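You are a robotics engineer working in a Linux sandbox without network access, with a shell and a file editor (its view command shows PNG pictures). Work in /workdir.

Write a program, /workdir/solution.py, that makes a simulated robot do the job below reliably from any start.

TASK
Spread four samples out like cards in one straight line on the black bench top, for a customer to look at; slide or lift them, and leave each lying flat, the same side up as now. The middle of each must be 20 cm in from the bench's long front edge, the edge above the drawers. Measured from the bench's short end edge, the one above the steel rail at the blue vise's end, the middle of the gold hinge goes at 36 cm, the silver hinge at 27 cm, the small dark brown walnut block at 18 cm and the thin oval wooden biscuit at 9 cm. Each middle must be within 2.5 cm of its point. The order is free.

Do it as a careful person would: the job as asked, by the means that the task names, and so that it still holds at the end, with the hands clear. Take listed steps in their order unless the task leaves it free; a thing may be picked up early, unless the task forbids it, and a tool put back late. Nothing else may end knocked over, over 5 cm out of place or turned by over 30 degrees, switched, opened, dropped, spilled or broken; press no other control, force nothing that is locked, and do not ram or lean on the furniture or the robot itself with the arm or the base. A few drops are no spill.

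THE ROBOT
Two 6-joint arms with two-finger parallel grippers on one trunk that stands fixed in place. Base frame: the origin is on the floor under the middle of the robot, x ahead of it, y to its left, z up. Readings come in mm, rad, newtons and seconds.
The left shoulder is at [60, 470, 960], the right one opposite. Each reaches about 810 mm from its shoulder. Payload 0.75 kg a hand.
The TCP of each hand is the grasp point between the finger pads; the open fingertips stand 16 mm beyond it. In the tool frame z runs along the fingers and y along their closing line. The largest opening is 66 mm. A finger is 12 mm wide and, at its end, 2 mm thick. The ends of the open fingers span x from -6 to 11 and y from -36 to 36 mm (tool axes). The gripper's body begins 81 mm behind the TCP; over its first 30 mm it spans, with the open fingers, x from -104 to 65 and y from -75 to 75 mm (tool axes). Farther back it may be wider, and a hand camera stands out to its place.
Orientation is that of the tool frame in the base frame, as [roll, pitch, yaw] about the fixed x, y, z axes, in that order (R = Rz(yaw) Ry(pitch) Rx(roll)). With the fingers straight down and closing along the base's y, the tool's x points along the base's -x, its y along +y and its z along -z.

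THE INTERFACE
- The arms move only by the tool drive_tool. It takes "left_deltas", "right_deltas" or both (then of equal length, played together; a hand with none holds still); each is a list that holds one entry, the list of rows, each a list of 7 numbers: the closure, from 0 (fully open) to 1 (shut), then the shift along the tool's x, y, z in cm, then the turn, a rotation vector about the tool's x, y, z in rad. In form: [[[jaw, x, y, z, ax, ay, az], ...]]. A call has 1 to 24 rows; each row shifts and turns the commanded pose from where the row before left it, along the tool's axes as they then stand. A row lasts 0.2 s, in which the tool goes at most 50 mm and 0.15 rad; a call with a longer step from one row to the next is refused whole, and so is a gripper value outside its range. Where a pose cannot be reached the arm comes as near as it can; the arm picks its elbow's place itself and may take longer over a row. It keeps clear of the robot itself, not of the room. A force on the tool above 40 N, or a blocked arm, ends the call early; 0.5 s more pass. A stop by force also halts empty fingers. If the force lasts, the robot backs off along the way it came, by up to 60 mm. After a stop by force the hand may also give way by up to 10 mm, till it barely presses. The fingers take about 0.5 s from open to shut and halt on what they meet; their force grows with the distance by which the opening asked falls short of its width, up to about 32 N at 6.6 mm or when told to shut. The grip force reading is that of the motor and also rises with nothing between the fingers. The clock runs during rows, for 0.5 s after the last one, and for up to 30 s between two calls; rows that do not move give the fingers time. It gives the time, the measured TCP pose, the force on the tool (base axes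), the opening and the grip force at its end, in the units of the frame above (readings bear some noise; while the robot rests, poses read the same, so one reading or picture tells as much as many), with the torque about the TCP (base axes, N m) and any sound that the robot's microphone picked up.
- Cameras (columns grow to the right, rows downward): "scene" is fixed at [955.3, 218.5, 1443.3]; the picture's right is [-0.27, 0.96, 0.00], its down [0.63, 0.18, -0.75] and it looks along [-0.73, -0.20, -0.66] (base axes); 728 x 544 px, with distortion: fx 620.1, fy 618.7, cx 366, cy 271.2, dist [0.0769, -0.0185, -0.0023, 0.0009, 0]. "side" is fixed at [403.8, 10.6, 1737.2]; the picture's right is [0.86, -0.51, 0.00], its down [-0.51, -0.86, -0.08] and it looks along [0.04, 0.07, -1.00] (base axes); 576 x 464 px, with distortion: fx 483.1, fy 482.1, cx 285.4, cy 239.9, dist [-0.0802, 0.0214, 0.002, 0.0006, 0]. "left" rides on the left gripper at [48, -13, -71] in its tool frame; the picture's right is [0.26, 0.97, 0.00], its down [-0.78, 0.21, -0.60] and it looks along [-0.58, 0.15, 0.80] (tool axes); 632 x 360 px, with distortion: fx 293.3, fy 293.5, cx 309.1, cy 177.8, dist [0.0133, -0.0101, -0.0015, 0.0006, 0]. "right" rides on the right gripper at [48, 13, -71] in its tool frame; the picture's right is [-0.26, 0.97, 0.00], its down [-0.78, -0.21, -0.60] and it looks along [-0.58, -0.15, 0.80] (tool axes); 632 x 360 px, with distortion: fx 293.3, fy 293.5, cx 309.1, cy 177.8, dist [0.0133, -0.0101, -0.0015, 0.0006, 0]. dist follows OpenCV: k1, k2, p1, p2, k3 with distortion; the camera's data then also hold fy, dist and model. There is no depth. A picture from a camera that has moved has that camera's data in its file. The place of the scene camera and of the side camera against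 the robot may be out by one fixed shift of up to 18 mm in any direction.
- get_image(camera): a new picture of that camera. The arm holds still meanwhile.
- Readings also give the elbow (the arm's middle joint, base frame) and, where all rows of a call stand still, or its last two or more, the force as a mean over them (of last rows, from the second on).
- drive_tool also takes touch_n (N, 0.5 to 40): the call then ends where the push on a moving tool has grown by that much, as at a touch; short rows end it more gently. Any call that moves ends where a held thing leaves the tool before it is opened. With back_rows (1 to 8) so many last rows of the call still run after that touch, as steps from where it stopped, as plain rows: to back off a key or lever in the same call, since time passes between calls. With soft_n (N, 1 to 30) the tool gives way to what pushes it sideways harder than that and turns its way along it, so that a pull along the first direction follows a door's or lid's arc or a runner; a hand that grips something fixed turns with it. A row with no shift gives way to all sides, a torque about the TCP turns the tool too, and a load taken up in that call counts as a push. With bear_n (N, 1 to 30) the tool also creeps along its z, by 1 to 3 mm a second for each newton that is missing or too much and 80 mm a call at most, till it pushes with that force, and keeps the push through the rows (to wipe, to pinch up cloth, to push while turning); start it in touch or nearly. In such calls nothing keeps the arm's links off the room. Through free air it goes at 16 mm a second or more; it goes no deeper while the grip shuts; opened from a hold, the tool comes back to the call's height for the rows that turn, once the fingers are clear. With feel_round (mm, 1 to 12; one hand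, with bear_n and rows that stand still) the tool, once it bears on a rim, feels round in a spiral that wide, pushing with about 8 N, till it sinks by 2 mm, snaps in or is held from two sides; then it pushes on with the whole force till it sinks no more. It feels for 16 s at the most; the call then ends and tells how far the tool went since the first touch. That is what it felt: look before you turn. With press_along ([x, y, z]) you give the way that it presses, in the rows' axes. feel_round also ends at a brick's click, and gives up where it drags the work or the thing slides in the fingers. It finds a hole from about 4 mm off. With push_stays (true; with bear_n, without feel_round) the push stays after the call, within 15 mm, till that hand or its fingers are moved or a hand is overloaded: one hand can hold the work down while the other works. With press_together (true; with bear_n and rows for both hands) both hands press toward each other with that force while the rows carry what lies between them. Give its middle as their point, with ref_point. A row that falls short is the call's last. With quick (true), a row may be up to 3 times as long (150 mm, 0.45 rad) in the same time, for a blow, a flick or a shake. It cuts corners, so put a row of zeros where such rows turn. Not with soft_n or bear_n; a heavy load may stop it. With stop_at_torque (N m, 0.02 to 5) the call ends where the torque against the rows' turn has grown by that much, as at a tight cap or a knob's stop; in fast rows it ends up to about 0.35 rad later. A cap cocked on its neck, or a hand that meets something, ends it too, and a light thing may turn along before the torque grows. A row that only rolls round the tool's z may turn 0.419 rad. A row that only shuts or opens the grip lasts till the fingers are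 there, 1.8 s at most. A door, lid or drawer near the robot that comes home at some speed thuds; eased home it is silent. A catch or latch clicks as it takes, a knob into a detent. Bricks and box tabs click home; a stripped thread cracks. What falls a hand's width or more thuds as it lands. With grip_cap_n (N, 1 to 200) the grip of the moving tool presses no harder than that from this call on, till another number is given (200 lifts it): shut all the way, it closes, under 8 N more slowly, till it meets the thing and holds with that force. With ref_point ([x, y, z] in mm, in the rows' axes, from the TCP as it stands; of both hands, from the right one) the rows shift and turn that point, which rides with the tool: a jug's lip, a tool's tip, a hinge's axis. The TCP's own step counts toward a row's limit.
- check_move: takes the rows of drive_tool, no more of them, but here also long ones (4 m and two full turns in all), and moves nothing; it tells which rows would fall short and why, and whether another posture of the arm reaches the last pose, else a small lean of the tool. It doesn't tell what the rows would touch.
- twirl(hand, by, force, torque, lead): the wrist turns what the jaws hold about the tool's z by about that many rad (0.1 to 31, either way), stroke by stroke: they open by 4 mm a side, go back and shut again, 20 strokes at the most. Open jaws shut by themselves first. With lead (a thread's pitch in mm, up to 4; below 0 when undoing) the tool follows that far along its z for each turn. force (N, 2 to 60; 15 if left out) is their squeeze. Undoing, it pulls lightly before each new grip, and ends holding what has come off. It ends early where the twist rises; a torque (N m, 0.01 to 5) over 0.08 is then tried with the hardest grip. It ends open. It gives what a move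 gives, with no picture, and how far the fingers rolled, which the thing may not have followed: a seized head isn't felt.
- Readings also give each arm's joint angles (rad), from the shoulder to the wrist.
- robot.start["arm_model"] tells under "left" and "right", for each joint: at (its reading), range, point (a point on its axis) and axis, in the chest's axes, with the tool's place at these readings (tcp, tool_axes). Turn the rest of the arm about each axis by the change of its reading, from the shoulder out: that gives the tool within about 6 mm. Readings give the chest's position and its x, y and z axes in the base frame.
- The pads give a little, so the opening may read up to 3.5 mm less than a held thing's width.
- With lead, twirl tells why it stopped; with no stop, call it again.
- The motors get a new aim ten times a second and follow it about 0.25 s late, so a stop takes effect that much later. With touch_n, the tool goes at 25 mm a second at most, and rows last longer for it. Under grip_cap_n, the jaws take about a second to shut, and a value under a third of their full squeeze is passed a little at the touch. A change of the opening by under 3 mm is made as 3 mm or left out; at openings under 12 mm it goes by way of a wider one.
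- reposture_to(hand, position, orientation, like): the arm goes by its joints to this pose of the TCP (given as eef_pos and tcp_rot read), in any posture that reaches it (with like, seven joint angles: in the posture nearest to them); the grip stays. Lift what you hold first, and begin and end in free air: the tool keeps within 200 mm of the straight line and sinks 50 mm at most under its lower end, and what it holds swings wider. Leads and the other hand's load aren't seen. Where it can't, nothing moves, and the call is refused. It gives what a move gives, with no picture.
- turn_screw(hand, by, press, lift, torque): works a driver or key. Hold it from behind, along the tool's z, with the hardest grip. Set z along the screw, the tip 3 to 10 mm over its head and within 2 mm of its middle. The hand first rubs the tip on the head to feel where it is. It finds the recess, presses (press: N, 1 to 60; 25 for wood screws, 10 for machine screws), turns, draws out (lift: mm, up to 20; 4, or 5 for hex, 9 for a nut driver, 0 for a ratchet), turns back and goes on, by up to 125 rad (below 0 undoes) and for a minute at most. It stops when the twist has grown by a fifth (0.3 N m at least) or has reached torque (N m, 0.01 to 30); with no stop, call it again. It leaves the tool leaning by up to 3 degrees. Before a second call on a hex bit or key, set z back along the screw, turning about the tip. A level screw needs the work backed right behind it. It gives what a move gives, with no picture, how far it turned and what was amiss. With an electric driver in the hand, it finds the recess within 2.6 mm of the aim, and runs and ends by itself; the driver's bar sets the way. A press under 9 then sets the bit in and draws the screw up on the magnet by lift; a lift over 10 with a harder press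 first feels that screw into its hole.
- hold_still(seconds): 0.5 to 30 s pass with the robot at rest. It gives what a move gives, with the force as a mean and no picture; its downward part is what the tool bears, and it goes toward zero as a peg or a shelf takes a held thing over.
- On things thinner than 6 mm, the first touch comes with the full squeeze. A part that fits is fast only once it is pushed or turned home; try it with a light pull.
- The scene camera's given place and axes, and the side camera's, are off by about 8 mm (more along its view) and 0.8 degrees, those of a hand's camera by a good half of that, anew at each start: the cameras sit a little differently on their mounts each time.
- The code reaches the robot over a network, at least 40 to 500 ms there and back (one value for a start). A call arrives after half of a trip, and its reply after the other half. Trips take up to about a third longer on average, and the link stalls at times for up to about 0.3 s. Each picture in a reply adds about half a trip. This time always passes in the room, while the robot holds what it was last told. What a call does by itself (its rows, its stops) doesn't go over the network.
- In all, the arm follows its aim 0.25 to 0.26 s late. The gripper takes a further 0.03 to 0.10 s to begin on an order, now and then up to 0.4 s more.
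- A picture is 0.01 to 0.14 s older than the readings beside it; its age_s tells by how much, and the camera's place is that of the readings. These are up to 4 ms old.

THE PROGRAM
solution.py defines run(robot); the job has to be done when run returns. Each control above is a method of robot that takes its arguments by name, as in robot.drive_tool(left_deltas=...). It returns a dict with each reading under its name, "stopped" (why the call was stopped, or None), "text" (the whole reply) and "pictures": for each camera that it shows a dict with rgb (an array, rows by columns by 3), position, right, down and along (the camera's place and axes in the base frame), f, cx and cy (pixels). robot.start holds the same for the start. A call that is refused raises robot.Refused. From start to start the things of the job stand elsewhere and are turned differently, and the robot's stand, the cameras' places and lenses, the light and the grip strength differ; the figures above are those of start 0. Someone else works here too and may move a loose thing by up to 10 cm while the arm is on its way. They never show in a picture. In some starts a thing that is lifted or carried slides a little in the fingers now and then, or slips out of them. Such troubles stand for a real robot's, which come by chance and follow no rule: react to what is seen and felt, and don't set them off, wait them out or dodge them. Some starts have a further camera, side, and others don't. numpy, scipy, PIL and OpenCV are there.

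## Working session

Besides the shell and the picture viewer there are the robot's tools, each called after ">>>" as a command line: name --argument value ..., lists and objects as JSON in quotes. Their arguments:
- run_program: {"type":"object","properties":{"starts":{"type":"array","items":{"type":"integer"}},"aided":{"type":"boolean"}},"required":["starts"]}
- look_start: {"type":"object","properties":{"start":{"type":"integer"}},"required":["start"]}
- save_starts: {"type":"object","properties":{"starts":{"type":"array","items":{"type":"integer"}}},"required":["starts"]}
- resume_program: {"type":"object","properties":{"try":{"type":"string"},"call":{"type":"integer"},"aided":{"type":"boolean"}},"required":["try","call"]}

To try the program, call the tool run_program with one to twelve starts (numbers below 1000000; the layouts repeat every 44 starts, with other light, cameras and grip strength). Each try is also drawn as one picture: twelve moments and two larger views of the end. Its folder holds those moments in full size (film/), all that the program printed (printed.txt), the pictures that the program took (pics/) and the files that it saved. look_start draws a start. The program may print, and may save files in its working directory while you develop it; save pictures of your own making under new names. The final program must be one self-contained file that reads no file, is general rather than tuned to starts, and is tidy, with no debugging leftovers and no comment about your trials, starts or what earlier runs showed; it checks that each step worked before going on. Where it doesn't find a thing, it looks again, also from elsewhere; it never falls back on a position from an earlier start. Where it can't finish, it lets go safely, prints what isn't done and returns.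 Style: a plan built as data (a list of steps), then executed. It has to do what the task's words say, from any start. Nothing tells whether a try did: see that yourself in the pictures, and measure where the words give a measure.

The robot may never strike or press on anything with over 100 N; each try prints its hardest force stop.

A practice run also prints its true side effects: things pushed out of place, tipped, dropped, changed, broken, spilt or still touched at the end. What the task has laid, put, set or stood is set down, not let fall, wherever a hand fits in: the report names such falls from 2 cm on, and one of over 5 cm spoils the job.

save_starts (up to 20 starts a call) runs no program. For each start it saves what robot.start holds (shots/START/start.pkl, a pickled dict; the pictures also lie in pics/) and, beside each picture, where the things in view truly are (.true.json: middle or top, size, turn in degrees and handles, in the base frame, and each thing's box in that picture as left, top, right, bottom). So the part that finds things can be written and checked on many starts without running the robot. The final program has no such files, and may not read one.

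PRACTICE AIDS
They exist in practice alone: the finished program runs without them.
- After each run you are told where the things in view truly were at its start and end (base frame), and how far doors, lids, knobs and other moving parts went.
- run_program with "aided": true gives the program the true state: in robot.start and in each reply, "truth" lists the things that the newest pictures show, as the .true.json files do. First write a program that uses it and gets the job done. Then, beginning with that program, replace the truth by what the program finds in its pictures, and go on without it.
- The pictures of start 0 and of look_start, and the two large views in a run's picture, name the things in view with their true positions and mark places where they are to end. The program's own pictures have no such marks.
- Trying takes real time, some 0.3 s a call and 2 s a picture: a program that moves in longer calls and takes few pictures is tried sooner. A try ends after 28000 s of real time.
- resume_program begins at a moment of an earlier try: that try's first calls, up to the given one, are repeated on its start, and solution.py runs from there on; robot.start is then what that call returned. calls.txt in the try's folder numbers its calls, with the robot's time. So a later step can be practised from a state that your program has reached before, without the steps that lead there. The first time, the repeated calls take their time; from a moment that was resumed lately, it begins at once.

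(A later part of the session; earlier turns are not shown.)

View /workdir/dev/m1.png

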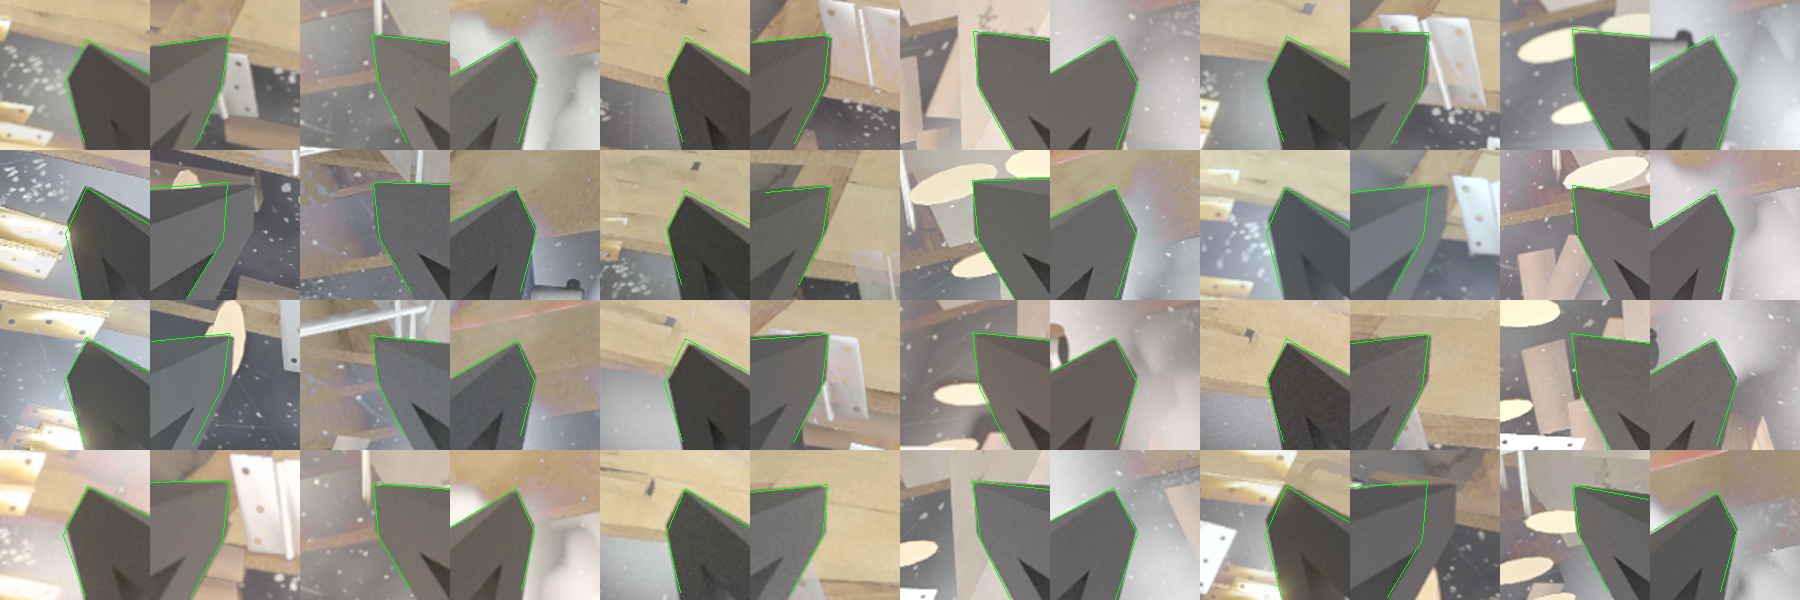

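```bash
cd /workdir && wc -l dev/core.py && cat dev/core.py | sed -n 1,420p
```

```text
894 dev/core.py
"""Lays four samples out in one straight line on the black bench top.

Arms and cameras are a few degrees off their readings, so every picture is first fitted to a
map of the pale specks on the bench top. That gives one frame for the bench's edges, the samples
and the hands. The hinges are slid under a fingertip; the wooden samples are pinched and carried
just clear of the top.

Lengths are in mm and angles in rad. A pose is (x, y, heading of the sample's long side).
"""
import itertools
from collections import Counter, namedtuple
from functools import lru_cache

import cv2
import numpy as np
from scipy.optimize import least_squares
from scipy.spatial import cKDTree
from scipy.spatial.transform import Rotation

# ---------------------------------------------------------------------------------- the job

Sample = namedtuple("Sample", "goal size oval warm light means")
SAMPLES = {  # goal: from the end edge, from the front edge; warm, light: against the black top
    "gold hinge": Sample((360, 200), (76, 61, 2), oval=False, warm=True, light=True, means="slide"),
    "silver hinge": Sample((270, 200), (76, 61, 2), oval=False, warm=False, light=True, means="slide"),
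    "biscuit": Sample((90, 200), (60, 22, 4), oval=True, warm=True, light=True, means="pinch"),
    "walnut block": Sample((180, 200), (75, 30, 16), oval=False, warm=True, light=False, means="pinch"),
}
STEPS = {
    "slide": ["view", "confirm", "touch_down", "drag", "withdraw", "check"],
    "pinch": ["view", "confirm", "touch_down", "grip", "carry", "set_down", "withdraw", "check"],
}
GOOD_WITHIN = (7, 7, 10, 14)  # miss that is let stand after 0, 1, 2 and more moves of a sample
ALLOWED_MISS = 25
MOST_MOVES = 7
MOST_PLANS = 30

BENCH_Z = 860.0
WORK_AREA = (540, 290)  # of the top, from its corner; vise and stock stand farther back
KEEP_IN_FRONT_OF = 255  # the gripper's body stays this near to the front edge

# -------------------------------------------------------------------------------- the robot

HANDS = ("left", "right")
SHOULDER = {"left": np.array([60.0, 470.0, 960.0]), "right": np.array([60.0, -470.0, 960.0])}
WRIST = np.array([0.0, 0.0, -200.0])  # in the tool frame
TIP = np.array([10.0, 0.0, 15.0])  # where the fingers of a leaning hand meet a level face
FULL_OPENING = 66.0
EASY_REACH, FULL_REACH = 520.0, 585.0  # from shoulder to wrist
UP = np.array([0.0, 0.0, 1.0])

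# Where the hands look from: fingertips, heading and lean (degrees). They rest at the last pair.
SURVEY = [
    {"left": ((260, 170, 1095), -45, 0), "right": ((330, -140, 1085), 55, 5)},
    {"left": ((430, 300, 1055), -55, 15), "right": ((240, -30, 1095), 45, 0)},
    {"left": ((320, 310, 1090), -48, 8), "right": ((240, -190, 1105), 45, 5)},
]
SECOND_SURVEY = [
    {"left": ((350, 150, 1050), -60, 10), "right": ((240, -190, 1105), 45, 5)},
    {"left": ((480, 330, 1030), -35, 20), "right": ((340, 40, 1050), 45, 10)},
    {"left": ((320, 310, 1090), -48, 8), "right": ((360, -130, 1040), 35, 15)},
    SURVEY[-1],
]


class Setback(Exception):
    """A step did not turn out as planned."""


# --------------------------------------------------------------------------------- geometry

def way(heading):
    return np.stack([np.cos(heading), np.sin(heading)], -1)


def spin(angle):
    return np.array([[np.cos(angle), -np.sin(angle)], [np.sin(angle), np.cos(angle)]])


def wrapped(angle, period=2 * np.pi):
    return (angle + period / 2) % period - period / 2


def raised(xy, height=0.0):
    """The points at that height above the bench top."""
    xy = np.asarray(xy, float)
    return np.concatenate([xy, np.full(xy.shape[:-1] + (1,), BENCH_Z + height)], -1)


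def tool_axes(heading, lean):
    """Fingers that point down, lean towards the heading and close across it."""
    heading, lean = np.broadcast_arrays(heading, lean)
    y = np.stack([-np.sin(heading), np.cos(heading), 0 * lean], -1)
    z = np.stack([np.sin(lean) * np.cos(heading), np.sin(lean) * np.sin(heading), -np.cos(lean)], -1)
    return np.stack([np.cross(y, z), y, z], -1)


def box(xs, ys, zs):
    return np.array(list(itertools.product(xs, ys, zs)), float)


def slopes(image, step, knee):
    """The image's gradient as x + iy, levelled off at 1 above the knee."""
    dy, dx = np.gradient(image, step)
    return (dx + 1j * dy) * (dx * dx + dy * dy + knee ** 2) ** -0.5


def depth_inside(sample, xy, heading):
    """How far points, given from the sample's middle, lie inside its outline."""
    local, half = np.abs(xy @ spin(heading)) + 1e-6, np.array(sample.size[:2]) / 2
    if not sample.oval:
        return (half - local).min(-1)
    radius = np.linalg.norm(local / half, axis=-1)
    return (1 - radius) * radius / np.linalg.norm(local / half ** 2, axis=-1)


def clearance(poses, size, others):
    """The room between a rectangle, at each of the poses, and the nearest of the other samples."""
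    room = np.full(poses.shape[:-1], 1000.0)
    for name, other in others.items():
        dx, dy, heading = poses[..., :1] - other[0], poses[..., 1:2] - other[1], poses[..., 2:]
        sides = np.array([0, np.pi / 2])
        across = np.concatenate([heading + sides, 0 * heading + other[2] + sides, np.arctan2(dy, dx)], -1)
        apart = np.abs(dx * np.cos(across) + dy * np.sin(across))
        for angle, (length, width, *_) in ((heading, size), (other[2], SAMPLES[name].size)):
            apart -= (length * np.abs(np.cos(across - angle)) + width * np.abs(np.sin(across - angle))) / 2
        room = np.minimum(room, apart.max(-1))
    return room


# --------------------------------------------------------------------------------- pictures

FINE = np.dstack(np.meshgrid(np.arange(150.0, 870), np.arange(-300.0, 480)))
CELL = 2
COARSE = FINE[::CELL, ::CELL]
FINGERTIP = np.array([[-4, 33, -3], [-2, 33, 15], [10, 32.3, 15], [13.6, 39.5, -3]])  # outline, when open
FINGER = np.vstack([box((-4, 12), (31, 37), (17,)), box((-20, 24), (31, 66), (-48,))])
FINGERS = [FINGER, FINGER * [1, -1, 1]]
GRIPPER = [box((-104, 65), (-35, 35), (-65, -125)), box((-40, 30), (-80, 80), (-45, -125)),
           box((-45, 45), (-45, 45), (-100, -240))]


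def read_pose(readings, hand):
    return (np.array(readings[hand + "_eef_pos"], float),
            Rotation.from_euler("xyz", readings[hand + "_tcp_rot"]).as_matrix())


def robot_parts(readings, camera):
    """Convex hulls round the parts of the robot that may stand in that camera's way."""
    for hand in HANDS:
        tcp, axes = read_pose(readings, hand)
        for part in FINGERS if hand == camera else FINGERS + GRIPPER:
            yield part @ axes.T + tcp
        if hand != camera:
            joints = [tcp + axes @ WRIST, np.array(readings[hand + "_elbow"]), SHOULDER[hand]]
            cube = box(*[(-35, 35)] * 3)
            for a, b in zip(joints, joints[1:]):
                yield np.vstack([a + cube, b + cube])


class Camera:
    """A camera at one moment. Its fix is the turn and shift from its given pose to its true one."""

    def __init__(self, shot, offset=(0, 0, 0)):
        self.focal = np.array([shot["f"], shot.get("fy", shot["f"])])
        self.centre = np.array([shot["cx"], shot["cy"]])
        self.dist = shot.get("dist", np.zeros(5))
        self.given_place = np.add(shot["position"], offset)
        self.given_axes = Rotation.from_matrix(np.c_[shot["right"], shot["down"], shot["along"]]).as_matrix()
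        self.fix = np.zeros(6)

    def pose(self, fix=None):
        fix = self.fix if fix is None else fix
        return self.given_place + fix[3:], cv2.Rodrigues(fix[:3])[0] @ self.given_axes

    def rays(self, points):
        place, axes = self.pose()
        seen = (points - place) @ axes
        return seen / np.maximum(seen[..., 2:], 1e-3)

    def pixels(self, points):
        x, y, _ = np.moveaxis(np.clip(self.rays(points), -1.5, 1.5), -1, 0)
        k1, k2, p1, p2, k3 = self.dist
        r2 = x * x + y * y
        radial = 1 + r2 * (k1 + r2 * (k2 + r2 * k3))
        bent = [x * radial + 2 * p1 * x * y + p2 * (r2 + 2 * x * x),
                y * radial + 2 * p2 * x * y + p1 * (r2 + 2 * y * y)]
        return (np.stack(bent, -1) * self.focal + self.centre).astype(np.float32)


def mount_error(exposures):
    """How far a hand's camera sits off its given place (tool axes), from the dark fingertips it sees."""
    hand, shot, readings = exposures[0]
    camera, (tcp, axes) = Camera(shot), read_pose(readings, hand)
    brightest = np.max([shot["rgb"].mean(2) for _, shot, _ in exposures], 0)
    field = slopes(np.log(cv2.GaussianBlur(brightest, (0, 0), 1.5) + 10), 1, 0.05)
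    field = np.dstack([field.real, field.imag])
    outline = np.vstack([np.linspace(a, b, 10, endpoint=False) for a, b in zip(FINGERTIP, FINGERTIP[1:])])
    error = np.zeros(3)
    for span in (np.arange(-18, 19, 1.5), np.arange(-1.5, 1.6, 0.5)):
        trials = error + box(span, span, span)
        scores = -(trials ** 2).sum(1) / 2000
        for side in (1, -1):
            at = camera.pixels((outline * [1, side, 1] - trials[:, None]) @ axes.T + tcp)
            along = np.gradient(at @ [1, 1j], axis=1)
            across = (cv2.remap(field, at, None, cv2.INTER_LINEAR) @ [1, 1j]) * np.abs(along) / along
            scores -= side * across.imag.mean(1)
        error = trials[scores.argmax()]
    return error if scores.max() > 0.8 else np.zeros(3)


class Picture(Camera):
    """A picture with the robot blanked out, and the specks that it shows."""

    def __init__(self, exposure, mount, fix):
        self.camera, shot, readings = exposure
        on_hand = self.camera in HANDS
        super().__init__(shot, read_pose(readings, self.camera)[1] @ mount if on_hand else mount)
        self.doubt = np.repeat([0.05, 5.0] if on_hand else [0.01, 9.0], 3)
        hidden = np.zeros(shot["rgb"].shape[:2], np.uint8)
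        for part in robot_parts(readings, self.camera):
            if ((part - self.given_place) @ self.given_axes[:, 2]).min() > 5:
                cv2.fillConvexPoly(hidden, cv2.convexHull(self.pixels(part).astype(np.int32)), 1)
        self.rgb = np.where(hidden[..., None], np.nan, shot["rgb"]).astype(np.float32)
        self.fix = fix
        self.speck_rays = self.rays(raised(self.find_specks()))

    def colours(self, points):
        """The colours at a grid of points; nan where the picture shows none."""
        return cv2.remap(self.rgb, self.pixels(points), None, cv2.INTER_LINEAR, borderValue=(np.nan,) * 3)

    def tones(self, points):
        """Log brightness and warmth (log of red over blue) at a grid of points."""
        rgb = np.log(cv2.GaussianBlur(self.colours(points), (5, 5), 1.0) + 20)
        return np.array([rgb.mean(2), rgb[..., 0] - rgb[..., 2]])

    def grain(self, xy):
        """The length of bench top that one pixel covers there."""
        place, axes = self.pose()
        return ((raised(xy) - place) @ axes[:, 2]) ** 2 / self.focal[0] / (place[2] - BENCH_Z)

    def weight(self, xy):
        return 1 / (1 + (self.grain(xy) / 2.5) ** 2)

    def find_specks(self):
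        """Points of the top that are brighter than a whole ring round them."""
        grey = cv2.GaussianBlur(np.nan_to_num(self.colours(raised(FINE)).mean(2), nan=255), (0, 0), 0.9)
        ring = cv2.circle(np.zeros((13, 13), np.uint8), (6, 6), 5, 1)
        lead = grey - cv2.dilate(grey, ring)
        peaks = (grey == cv2.dilate(grey, np.ones((5, 5)))) & (lead > 3) & (self.grain(FINE) < 4.5)
        y, x = np.argwhere(peaks[3:-3, 3:-3]).T + 3
        best = np.argsort(-lead[y, x])[:350]
        y, x = y[best, None], x[best, None]
        dy, dx = np.mgrid[-3:4, -3:4].reshape(2, -1)
        mass = np.maximum(0, grey[y + dy, x + dx] - grey[y, x] + 0.7 * lead[y, x])
        return (mass[..., None] * FINE[y + dy, x + dx]).sum(1) / mass.sum(1, keepdims=True)

    def specks(self, fix=None):
        """Where the specks lie on the bench top."""
        place, axes = self.pose(fix)
        rays = self.speck_rays @ axes.T
        return (place + rays * (BENCH_Z - place[2]) / np.minimum(rays[:, 2:], -1e-3))[:, :2]


# ------------------------------------------------------------------- fitting pictures together

AROUND = np.array([p for p in itertools.product(range(-36, 37, 3), repeat=2) if 6 < np.hypot(*p) < 37])


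def constellations(specks):
    """For each speck, the pattern of its neighbours as a unit vector."""
    at = specks - FINE[0, 0]
    x, y = np.clip(np.round(at), 0, np.array(FINE.shape[1::-1]) - 1).astype(int).T
    sky = np.zeros(FINE.shape[:2], np.float32)
    sky[y, x] = 1
    sky = cv2.GaussianBlur(sky, (0, 0), 1.8)
    patterns = cv2.remap(sky, (at[:, None] + AROUND).astype(np.float32), None, cv2.INTER_LINEAR)
    patterns -= patterns.mean(1, keepdims=True)
    return patterns / (np.linalg.norm(patterns, axis=1, keepdims=True) + 1e-6)


def pair_up(a, b, within):
    distance, nearest = cKDTree(b).query(a)
    close = np.flatnonzero(distance < within)
    return close, nearest[close]


def locate(picture, marks):
    """Rights the picture's camera so that its specks fall on the marks; tells whether they do."""
    specks = picture.specks()
    if min(len(specks), len(marks)) < 20:
        return False
    likeness = constellations(specks) @ constellations(marks).T
    likeness[np.linalg.norm(specks[:, None] - marks, axis=2) > 90] = -1
    i = np.argsort(-likeness.max(1))[:120]
    j = likeness[i].argmax(1)
    warp, agree = cv2.estimateAffine2D(specks[i].astype(np.float32), marks[j].astype(np.float32),
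                                       ransacReprojThreshold=3, maxIters=5000, confidence=0.999)
    if warp is None:
        return False
    i, j, fix = i[agree[:, 0] > 0], j[agree[:, 0] > 0], picture.fix

    def misses(trial):
        return np.r_[(picture.specks(trial)[i] - marks[j]).ravel() / 0.8, trial / picture.doubt]

    for within in (4, 3, 2, 2, 1.5):
        fix = least_squares(misses, fix, loss="soft_l1", x_scale=picture.doubt, max_nfev=15).x
        i, j = pair_up(picture.specks(fix), marks, within)
    fits = len(i) >= max(18, 0.2 * len(specks))
    if fits:
        picture.fix = fix
    return fits


def adjust(pictures):
    """Rights all cameras at once: they must agree on the specks and stray little from their readings."""
    doubts = np.array([p.doubt for p in pictures])
    heights = np.array([p.given_place[2] - BENCH_Z for p in pictures])
    for within in (3, 2):
        links = []
        for (a, p), (b, q) in itertools.combinations(enumerate(pictures), 2):
            i, j = pair_up(p.specks(), q.specks(), within)
            blur = np.hypot(p.grain(p.specks()[i]), q.grain(q.specks()[j]))
            links.append((a, b, i, j, np.hypot(0.3, 0.25 * blur)[:, None]))

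        def misses(flat):
            fixes = flat.reshape(-1, 6)
            specks = [p.specks(fix) for p, fix in zip(pictures, fixes)]
            apart = np.concatenate([(specks[a][i] - specks[b][j]) / s for a, b, i, j, s in links]).ravel()
            apart /= np.mean(1 + fixes[:, 5] / heights)  # so that shrinking the map gains nothing
            return np.r_[apart / (1 + apart ** 2) ** 0.25, (fixes / doubts).ravel()]

        fit = least_squares(misses, np.ravel([p.fix for p in pictures]), x_scale=doubts.ravel(), max_nfev=15)
        for picture, fix in zip(pictures, fit.x.reshape(-1, 6)):
            picture.fix = fix


def merge(pictures):
    """The pictures' specks as one set of marks; of three or more pictures, two must show each."""
    specks = np.vstack([p.specks() for p in pictures])
    weights = np.concatenate([1 / (1 + p.grain(p.specks()) ** 2) for p in pictures])
    tree, used, marks = cKDTree(specks), np.zeros(len(specks), bool), []
    for k in np.argsort(-weights):
        group = [] if used[k] else [m for m in tree.query_ball_point(specks[k], 2) if not used[m]]
        used[group] = True
        if len(group) >= (1 if len(pictures) < 3 else 2):
            marks.append(np.average(specks[group], 0, weights[group]))
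    return np.array(marks).reshape(-1, 2)


def join(pictures):
    """The most of the pictures, fitted together."""
    pictures = sorted(pictures, key=lambda p: (p.camera in HANDS, -len(p.speck_rays)))
    for anchor in pictures:
        joined = [anchor]
        for picture in pictures * 2:
            if picture not in joined and locate(picture, merge(joined)):
                joined.append(picture)
        if len(joined) > len(pictures) / 2:
            adjust(joined)
            return joined
    raise Setback("the pictures of the bench do not fit together")


# ------------------------------------------------------------------ finding bench and samples

def blend(maps, weights):
    """The mean of what the pictures show, fading to 0 where they show little."""
    weights = np.where(np.isnan(maps), 0, weights)
    return (np.nan_to_num(maps) * weights).sum(0) / (weights.sum(0) + 0.3)


class Bench:
    """The top's near corner: the front edge runs from it to the left, the end edge to the right."""

    def __init__(self, pictures):
        self.marks = merge(pictures)
        field = blend([slopes(p.tones(raised(FINE))[1], 1, 0.02) for p in pictures],
                      [p.weight(FINE) for p in pictures])
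        steep = np.abs(field) > 0.1
        points, field = FINE[steep], field[steep]
        near = cKDTree(self.marks).query(points)[0] < 70
        points, field = points[near], field[near]

        def edge(inward):
            """Length and foot of the best line, just outside the marks, where warm turns to black."""
            first = np.percentile(self.marks @ way(inward), 3)
            votes, at = np.histogram(points @ way(inward), np.arange(first - 70, first + 15, 0.5),
                                     weights=-(field * np.exp(-1j * inward)).real)
            votes = np.convolve(votes, np.hanning(9), "same")
            return votes.max() / 2, (at[votes.argmax()] + 0.25) * way(inward)

        self.heading = max(np.radians(np.arange(0, 90, 0.25)), key=lambda a: edge(a)[0] + edge(a - np.pi / 2)[0])
        lengths, feet = zip(edge(self.heading), edge(self.heading - np.pi / 2))
        if min(lengths) < 120:
            raise Setback("the bench's edges are not to be seen")
        self.corner = sum(feet)
        self.axes = way(np.array([self.heading, self.heading - np.pi / 2]))

    def point(self, measures):
        """The point that lies so far from the end edge and from the front edge."""
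        return self.corner + np.asarray(measures, float) @ self.axes

    def measures(self, xy):
        return (xy - self.corner) @ self.axes.T


def evidence(sample, pictures, on_top):
    """Maps of the outline's slopes, as they would lie on the top, and of the sample's colour."""
    outlines, colours, weights = [], [], []
    for picture in pictures:
        face, foot = picture.tones(raised(COARSE, sample.size[2])), picture.tones(raised(COARSE))
        shown = on_top & ~np.isnan(foot[0])
        if not shown.any():
            continue
        far, near = (slopes(sample.light * light + sample.warm * warmth, CELL, 0.015 + 0.02 * sample.light)
                     for light, warmth in (face, foot))
        # A camera sees the far sides of an outline at the upper face and the near sides at the foot.
        away = (COARSE - picture.pose()[0][:2]) @ [1, -1j]
        outlines.append(far * ((far * away).real < 0) + near * ((near * away).real > 0))
```

```bash
cd /workdir && sed -n 420,900p dev/core.py
```

```text
        outlines.append(far * ((far * away).real < 0) + near * ((near * away).real > 0))
        light, warmth = face - np.median(foot[:, shown], axis=1)[:, None, None]
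        tint = np.tanh((warmth - 0.1) / 0.06) * (1 if sample.warm else -1)
        colours.append(np.minimum(tint, np.tanh((light - 0.25) / 0.15)) if sample.light else tint)
        weights.append(picture.weight(COARSE) * on_top)
    return blend(outlines, weights), blend(colours, weights)


def find_samples(pictures, bench):
    """The poses of the samples that the pictures show clearly, by outline and colour."""
    measures = bench.measures(COARSE)
    on_top = ((measures > 1) & (measures < np.add(WORK_AREA, 40))).all(-1)
    within = ((measures > 0) & (measures < WORK_AREA)).all(-1)
    patch = np.dstack(np.meshgrid(*[np.arange(-52, 53, CELL)] * 2))
    headings = np.radians(np.arange(0, 180, 5))
    found, free = {}, np.ones_like(on_top)
    for name, sample in SAMPLES.items():
        outline, colour = (field * free for field in evidence(sample, pictures, on_top))
        inflow = -(np.gradient(outline.real, axis=1) + np.gradient(outline.imag, axis=0)).astype(np.float32)
        core = (np.linalg.norm(patch, axis=-1) < 0.45 * sample.size[1]).astype(np.float32)
        coloured = np.clip(0.4 + cv2.filter2D(colour.astype(np.float32), -1, core / core.sum()), 0, 1)
        scores = []
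        for heading in headings:
            shape = np.clip(0.5 + depth_inside(sample, patch, heading) / CELL, 0, 1)
            scores.append(cv2.filter2D(inflow, -1, shape / np.hypot(*np.gradient(shape)).sum()))
        scores = np.array(scores) * coloured * within
        k, y, x = np.unravel_index(scores.argmax(), scores.shape)
        if scores[k, y, x] > 0.42:
            found[name] = np.r_[COARSE[y, x], headings[k]]
            free &= depth_inside(sample, COARSE - COARSE[y, x], headings[k]) < -2
    return found


# --------------------------------------------------------------------------------- planning

Move = namedtuple("Move", "name hand heading lean turn path")  # path: where the middle is to go
LEAF = 17.0  # from a hinge's knuckle to the middle of a leaf
FINGER_ROOM = 10.0  # on either side of a sample that is to be pinched
VIEW_HEIGHT = 90.0
BODY_CORNERS = np.vstack([box((-30, 20), (-75, 75), (-81,)), box((-104,), (-30, 30), (-81,))])


def over(value, limit, scale):
    """A cost that begins at the limit and reaches 1 a scale beyond it."""
    return (np.maximum(0, value - limit) / scale) ** 2


def touch_point(name, pose, towards):
    """Where the fingertips go: a pinch at the middle; a slide on the leaf that trails."""
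    if SAMPLES[name].means == "pinch":
        return pose[:2]
    across = way(pose[2] + np.pi / 2)
    return pose[:2] - LEAF * across * (1 if across @ (towards - pose[:2]) > 0 else -1)


def viewpoint(xy, heading, lean):
    """The place of the fingertips from which the hand's camera sees that point whole."""
    back = VIEW_HEIGHT * np.tan(np.asarray(lean)[..., None] + np.radians(13))
    return raised(xy - back * way(heading), VIEW_HEIGHT)


def strain(hand, tips, axes, bench):
    """The cost of a hand's pose: a stretched arm, or a gripper near the things at the back."""
    reach = np.linalg.norm(tips + axes @ (WRIST - TIP) - SHOULDER[hand], axis=-1)
    body = tips[..., None, :] + (BODY_CORNERS - TIP) @ np.swapaxes(axes, -1, -2)
    depth = bench.measures(body[..., :2])[..., 1].max(-1)
    return over(reach, EASY_REACH, 18) + over(depth, KEEP_IN_FRONT_OF, 6) + np.where(reach > FULL_REACH, np.inf, 0)


def best_hold(name, hand, pose, goal, others, bench):
    """Cost, heading, lean and turn of the best way in which this hand can take the sample along."""
    sample, start = SAMPLES[name], touch_point(name, pose, goal)
    end = goal + start - pose[:2]
    outward = np.arctan2(*((start + end) / 2 - SHOULDER[hand][:2])[::-1])
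    leans = np.radians(np.arange(24, 46, 3))
    if sample.means == "pinch":
        headings = pose[2] + np.radians(np.add.outer([0, 180], [-16, -8, 0, 8, 16]).ravel())
        heading, lean, turn = box(headings, leans, np.radians(np.arange(-105, 106, 7.5))).T
        fingers = (30, sample.size[1] + 2 * FINGER_ROOM + 10)
        cost = over(np.abs(wrapped(heading - pose[2], np.pi)), 0, 0.12) + np.abs(turn) / 0.5
        cost += over(np.abs(wrapped(heading + turn - bench.heading, np.pi / 2)), 0.05, 0.25)
        last_heading = heading + turn
    else:
        heading, lean, turn = box(outward + np.radians([-15, 0, 15]), leans, [0]).T
        fingers, cost, last_heading = (30, 10), 0, 0 * heading + pose[2]
    cost += over(lean, np.radians(33), 0.08)
    cost += over(-clearance(np.c_[np.tile(goal, (len(heading), 1)), last_heading], sample.size, others), -10, 3)
    for xy, facing in ((start, heading), (end, heading + turn)):
        axes = tool_axes(facing, lean)
        cost += strain(hand, raised(xy), axes, bench) + 0.3 * strain(hand, viewpoint(xy, facing, lean), axes, bench)
        cost += over(np.abs(wrapped(facing - outward)), 0.3, 1) + over(np.abs(wrapped(facing - outward)), 2, 0.05)
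        cost += over(-clearance(np.c_[xy - 5 * way(facing), facing], fingers, others), -3, 2)
    k = cost.argmin()
    return cost[k], heading[k], lean[k], turn[k]


def best_route(name, pose, goal, turn, others, bench):
    """Cost and corners of the best path, straight or with one bend, that keeps off the other samples."""
    bends = np.vstack([(pose[:2] + goal) / 2, bench.point(box(range(30, 470, 15), range(45, 216, 15), [0])[:, :2])])
    share = np.linspace(0, 1, 20)[:, None]
    paths = np.concatenate([pose[:2] + share * (bends[:, None] - pose[:2]),
                            bends[:, None] + share * (goal - bends[:, None])], 1)
    strides = np.linalg.norm(np.diff(paths, axis=1), axis=2)
    headings = pose[2] + turn * strides.cumsum(1) / (strides.sum(1, keepdims=True) + 1e-6)
    room = clearance(np.dstack([paths[:, 1:], headings]), SAMPLES[name].size, others)
    cost = (strides * (1 + over(-room, -18, 4) + over(-room, 0, 0.3))).sum(1) / 100
    cost[1:] += 0.3
    k = cost.argmin()
    return cost[k], [goal] if k == 0 else [bends[k], goal]


def best_move(name, goal, poses, bench, failures):
    """The cheapest move of a sample to that point: its cost, the move and the pose that results."""
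    pose, others = poses[name], {other: poses[other] for other in poses if other != name}
    holds = {hand: best_hold(name, hand, pose, goal, others, bench) for hand in HANDS}
    hand = min(HANDS, key=lambda h: holds[h][0] + 8 * failures[name, h])
    cost, heading, lean, turn = holds[hand]
    detour, path = best_route(name, pose, goal, turn, others, bench)
    last_heading = heading + turn if SAMPLES[name].means == "pinch" else pose[2]
    return cost + detour, Move(name, hand, heading, lean, turn, path), np.r_[goal, last_heading]


def plan_moves(names, poses, bench, failures):
    """The moves in their cheapest order, or, where all orders are blocked, one that makes room."""
    goals = {name: bench.point(sample.goal) for name, sample in SAMPLES.items()}

    @lru_cache(None)
    def outcome(order):
        if not order:
            return 0, [], poses
        total, moves, before = outcome(order[:-1])
        cost, move, pose = best_move(order[-1], goals[order[-1]], before, bench, failures)
        return total + cost, moves + [move], {**before, move.name: pose}

    total, moves, _ = min(map(outcome, itertools.permutations(names)), key=lambda result: result[0])
    if total < 150:
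        return moves
    options = [(total, moves)]
    for name in names:
        if any(clearance(np.r_[goals[other], poses[other][2]], SAMPLES[other].size, {name: poses[name]}) < 5
               for other in names if other != name):
            for spot in bench.point(box(range(70, 400, 55), [90], [0])[:, :2]):
                cost, move, _ = best_move(name, spot, poses, bench, failures)
                options.append((100 + cost, [move]))
    return min(options, key=lambda option: option[0])[1] if np.isfinite(min(o[0] for o in options)) else []


def plan_steps(moves):
    return [(step, move) for move in moves for step in STEPS[SAMPLES[move.name].means]]


# ----------------------------------------------------------------------------------- moving

PRESS = 4.0  # N, of the fingertips on a hinge or on the top
SQUEEZE = 18.0  # N
HOVER = 16.0
CARRY_HEIGHT = 11.0


class Arm:
    """One arm. Its soft joints trail their command, so every move starts from where it has got to."""

    def __init__(self, job, hand):
        self.job, self.hand = job, hand
        self.aim = read_pose(job.readings, hand)[1]  # the commanded axes, in which rows are given
        self.closure = 0.0
        self.shift, self.twist = np.zeros(3), np.eye(3)  # from its readings to where it truly is

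    @property
    def axes(self):
        return self.twist @ read_pose(self.job.readings, self.hand)[1]

    @property
    def tips(self):
        return read_pose(self.job.readings, self.hand)[0] + self.shift + self.axes @ TIP

    @property
    def opening(self):
        return self.job.readings[self.hand + "_finger_gap"]

    def learn(self, picture, readings):
        """Takes over the fix of a picture that this hand took at those readings."""
        tcp = read_pose(readings, self.hand)[0]
        self.twist = cv2.Rodrigues(picture.fix[:3])[0]
        self.shift = picture.pose()[0] + self.twist @ (tcp - picture.given_place) - tcp

    def move(self, shift=(0, 0, 0), turn=(0, 0, 0), opening=None, stride=35, rests=0, bear=None, **options):
        """Shifts and turns the command along the base axes; with bear, it presses down meanwhile."""
        if opening is not None:
            self.closure = 1 - min(opening / FULL_OPENING, 1)
        count = int(max(1, np.ceil(np.linalg.norm(shift) / stride), np.ceil(np.linalg.norm(turn) / 0.12)))
        steps = [(np.divide(shift, count), np.divide(turn, count))] * count + [(np.zeros(3), np.zeros(3))] * rests
        for first in range(0, len(steps), 24):
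            if bear:
                options.update(bear_n=bear, press_along=(-UP @ self.aim).tolist())
            rows = []
            for step, swing in steps[first:first + 24]:
                rows.append(np.r_[self.closure, step @ self.aim / 10, swing @ self.aim].tolist())
                self.aim = Rotation.from_rotvec(swing).as_matrix() @ self.aim
            try:
                self.job.readings = self.job.robot.drive_tool(**{self.hand + "_deltas": [rows]}, **options)
                trouble = self.job.readings["stopped"]
            except self.job.robot.Refused as refusal:
                trouble = refusal
            if trouble:
                self.aim = read_pose(self.job.readings, self.hand)[1]
                raise Setback(f"the {self.hand} arm stopped: {trouble}")

    def go(self, tips, axes, within=np.inf, **options):
        """Takes the fingertips to that place, and corrects a few times while they miss it."""
        for _ in range(5):
            turn = Rotation.from_matrix(axes @ self.axes.T).as_rotvec()
            self.move(tips - self.tips - (axes - self.axes) @ TIP, turn, **options)
            if np.linalg.norm(tips - self.tips) < within:
                break

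    def swung(self, tips, axes, rise):
        """The pose that lies so much higher by a turn of the shoulder joint alone."""
        outward = (tips + axes @ (WRIST - TIP) - SHOULDER[self.hand]) * [1, 1, 0]
        turn = Rotation.from_rotvec(np.cross(outward, UP) * rise / (outward @ (tips - SHOULDER[self.hand])))
        return SHOULDER[self.hand] + turn.apply(tips - SHOULDER[self.hand]), turn.as_matrix() @ axes

    def swing(self, rise, stride):
        """Up or down by the shoulder alone, so that the play of the other joints shifts nothing."""
        self.go(*self.swung(self.tips, self.axes, rise), stride=stride)

    def rise(self, height, stride=15):
        """Up, until the fingertips are that high above the top."""
        for _ in range(6):
            missing = BENCH_Z + height - self.tips[2]
            if missing > 0:
                self.swing(max(missing + 3, 10), stride)

    def land(self, height):
        """Down to a face at about that height, and on until it bears. Returns where it met the face."""
        for _ in range(3):
            spare = self.tips[2] - BENCH_Z - height
            if spare > 3:
                self.swing(-spare, stride=6)
        met = self.tips
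        for _ in range(3):
            before = self.tips[2]
            self.move(rests=8, bear=PRESS)
            if before - self.tips[2] < 2.5:
                return met
            met = self.tips
        raise Setback(f"the {self.hand} hand met nothing on its way down")


# ------------------------------------------------------------------------------------ the work

class Job:
    def __init__(self, robot):
        self.robot, self.readings = robot, robot.start
        self.arms = {hand: Arm(self, hand) for hand in HANDS}
        self.cameras = [*HANDS, *(name for name in ("scene", "side") if name in robot.start["pictures"])]
        self.mounts = {camera: np.zeros(3) for camera in self.cameras}
        self.fixes = {camera: np.zeros(6) for camera in self.cameras}
        self.bench = None
        self.poses = {}
        self.moves_made, self.failures = Counter(), Counter()
        self.resting = set()
        self.offset = np.zeros(2)  # from the fingertips to the middle of the sample that they move
        self.floor = 0.0  # the height at which the fingertips last came to bear

    # Looking

    def expose(self, cameras):
        return [(camera, self.robot.get_image(camera=camera)["pictures"][camera], self.readings)
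                for camera in cameras]

    def develop(self, exposures):
        """The pictures that fit the bench's marks. The first lot is used to find the bench."""
        if self.bench is None:
            for hand in HANDS:
                self.mounts[hand] = mount_error([exposure for exposure in exposures if exposure[0] == hand])
        pictures = [Picture(exposure, self.mounts[exposure[0]], self.fixes[exposure[0]]) for exposure in exposures]
        if self.bench is None:
            fitting = join(pictures)
            self.bench = Bench(fitting)
        else:
            fitting = [picture for picture in pictures if locate(picture, self.bench.marks)]
        for picture, (camera, _, readings) in zip(pictures, exposures):
            if picture in fitting:
                self.fixes[camera] = picture.fix
                if camera in HANDS:
                    self.arms[camera].learn(picture, readings)
        return fitting

    def note(self, pictures):
        """Updates the samples' poses from the pictures, and returns those that they show."""
        found = find_samples(pictures, self.bench) if pictures else {}
        self.poses.update(found)
        return found

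    def post(self, hand, station):
        tips, heading, lean = station[hand]
        self.arms[hand].rise(VIEW_HEIGHT - 20)
        self.arms[hand].go(np.array(tips, float), tool_axes(*np.radians([heading, lean])), opening=FULL_OPENING)

    def rest(self, hands):
        for hand in hands:
            if hand not in self.resting:
                self.post(hand, SURVEY[-1])
                self.resting.add(hand)

    def survey(self):
        """Looks at the whole work area from several sides, and from others if a sample is missing."""
        for stations in (SURVEY, SECOND_SURVEY):
            exposures = []
            self.resting.clear()
            for station in stations:
                for hand in sorted(HANDS, key=lambda h: -abs(station[h][0][1])):
                    self.post(hand, station)
                exposures += self.expose(self.cameras if station is stations[-1] else HANDS)
            self.resting.update(HANDS)
            pictures = self.develop(exposures)
            self.poses.clear()
            if len(self.note(pictures)) == len(SAMPLES):
                break

    def miss(self, name):
        return np.linalg.norm(self.poses[name][:2] - self.bench.point(SAMPLES[name].goal))

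    def misplaced(self):
        return [name for name in self.poses
                if self.miss(name) > GOOD_WITHIN[min(self.moves_made[name], len(GOOD_WITHIN) - 1)]]

    def glance(self, move, expected):
        """Looks with every camera as it stands; the moved sample must show, and all lie as expected."""
        self.poses.pop(move.name)
        found = self.note(self.develop(self.expose(self.cameras)))
        if move.name not in found:
            raise Setback(f"the {move.name} is not to be seen")
        for name, pose in found.items():
            if name not in expected:
                raise Setback(f"the {name} has turned up")
            off = np.linalg.norm(pose[:2] - expected[name][:2])
            if off > 8 or name == move.name and abs(wrapped(pose[2] - expected[name][2], np.pi)) > 0.3:
                raise Setback(f"the {name} does not lie as expected ({off:.0f} mm off)")

    def stand_off(self, arm, xy, heading, lean):
        arm.rise(VIEW_HEIGHT / 2)
        arm.go(viewpoint(xy, heading, lean), tool_axes(heading, lean), within=25, opening=FULL_OPENING)

    # The steps of a move

    def view(self, move):
        self.rest(hand for hand in HANDS if hand != move.hand)
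        self.resting.discard(move.hand)
        self.stand_off(self.arms[move.hand], self.poses[move.name][:2], move.heading, move.lean)

    def confirm(self, move):
        self.glance(move, dict(self.poses))

    def touch_down(self, move):
        arm, sample, pose = self.arms[move.hand], SAMPLES[move.name], self.poses[move.name]
        pinch = sample.means == "pinch"
        height = 0 if pinch else sample.size[2]
        tips, axes = arm.swung(raised(touch_point(move.name, pose, move.path[-1]), height),
                               tool_axes(move.heading, move.lean), sample.size[2] + HOVER)
        self.moves_made[move.name] += 1
        arm.go(0.3 * arm.tips + 0.7 * tips, axes, opening=sample.size[1] + 2 * FINGER_ROOM if pinch else 0, rests=2)
        arm.go(tips, axes, within=5, stride=15)
        self.offset = pose[:2] - arm.land(height)[:2]
        self.floor = arm.tips[2] - BENCH_Z
        if abs(self.floor - height) > 9:
            raise Setback(f"the fingers did not come down as planned at the {move.name}")

    def drag(self, move):
        arm = self.arms[move.hand]
        for corner in move.path:
            arm.move(np.r_[corner - self.offset - arm.tips[:2], 0], stride=10, bear=PRESS)
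        for _ in range(3):
            short = move.path[-1] - self.offset - arm.tips[:2]
            if np.linalg.norm(short) > 2:
                arm.move(np.r_[short, 0], stride=5, bear=PRESS)

    def grip(self, move):
        arm, along = self.arms[move.hand], way(move.heading)
        arm.move(opening=0, rests=6, grip_cap_n=SQUEEZE)
        self.offset = along * (along @ (self.poses[move.name][:2] - arm.tips[:2]))
        self.feel_hold(move)

    def feel_hold(self, move):
        if not -6 < self.arms[move.hand].opening - SAMPLES[move.name].size[1] < 5:
            raise Setback(f"the fingers do not hold the {move.name}")

    def carry(self, move):
        arm = self.arms[move.hand]
        arm.rise(self.floor + 4, stride=8)
        corners = np.array([arm.tips[:2] + self.offset, *move.path])
        lengths = np.r_[0, np.linalg.norm(np.diff(corners, axis=0), axis=1).cumsum()]
        for share in np.linspace(0, 1, 3 + int(max(lengths[-1] / 30, abs(move.turn) / 0.25)))[1:]:
            self.feel_hold(move)
            middle = [np.interp(share * lengths[-1], lengths, column) for column in corners.T]
            arm.go(*arm.swung(raised(middle - spin(share * move.turn) @ self.offset, self.floor),
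                              tool_axes(move.heading + share * move.turn, move.lean), CARRY_HEIGHT), stride=12)
        self.feel_hold(move)

    def set_down(self, move):
        arm = self.arms[move.hand]
        arm.land(self.floor)
        arm.move(opening=SAMPLES[move.name].size[1] + 2 * FINGER_ROOM, rests=3)

    def withdraw(self, move):
        self.stand_off(self.arms[move.hand], move.path[-1], move.heading + move.turn, move.lean)

    def check(self, move):
        pose = self.poses[move.name]
        heading = move.heading + move.turn if SAMPLES[move.name].means == "pinch" else pose[2]
        self.glance(move, {**self.poses, move.name: np.r_[move.path[-1], heading]})

    # The whole

    def let_go(self):
        """Sets down whatever a hand may hold and stands off. Tells whether a hand was down."""
        low = [arm for arm in self.arms.values() if arm.tips[2] < BENCH_Z + VIEW_HEIGHT / 2]
        for arm in low:
            if arm.closure == 1 and arm.opening > 8:
                arm.move(rests=16, bear=PRESS)
                arm.move(opening=arm.opening + 2 * FINGER_ROOM, rests=3)
            fingers = arm.axes[:, 2]
            self.stand_off(arm, arm.tips[:2], np.arctan2(fingers[1], fingers[0]), np.arccos(-fingers[2]))
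        return bool(low)

    def perform(self, steps):
        for step, move in steps:
            try:
                getattr(self, step)(move)
            except Setback:
                self.failures[move.name, move.hand] += step not in ("confirm", "check")
                raise

    def work(self):
        surveyed = False
        for _ in range(MOST_PLANS):
            try:
                if self.let_go():
                    self.note(self.develop(self.expose(self.cameras)))
                names = [name for name in self.misplaced() if self.moves_made[name] < MOST_MOVES]
                if not surveyed and (not names or len(self.poses) < len(SAMPLES)):
                    self.survey()
                    surveyed = True
                    continue
                steps = plan_steps(plan_moves(names, self.poses, self.bench, self.failures))
                if not steps:
                    break
                surveyed = False
                self.perform(steps)
            except Setback as setback:
                print(f"{setback}; planning anew")

    def finish(self):
        for _ in range(3):
            try:
                self.let_go()
                self.rest(HANDS)
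                break
            except Setback as setback:
                print(setback)
        for name in SAMPLES:
            if name not in self.poses:
                print(f"NOT DONE: the {name} was not found")
            else:
                verdict = "done" if self.miss(name) < ALLOWED_MISS else "NOT DONE"
                print(f"{verdict}: the {name} lies {self.miss(name):.0f} mm from its point")


def run(robot):
    job = Job(robot)
    try:
        job.work()
    finally:
        job.finish()
```

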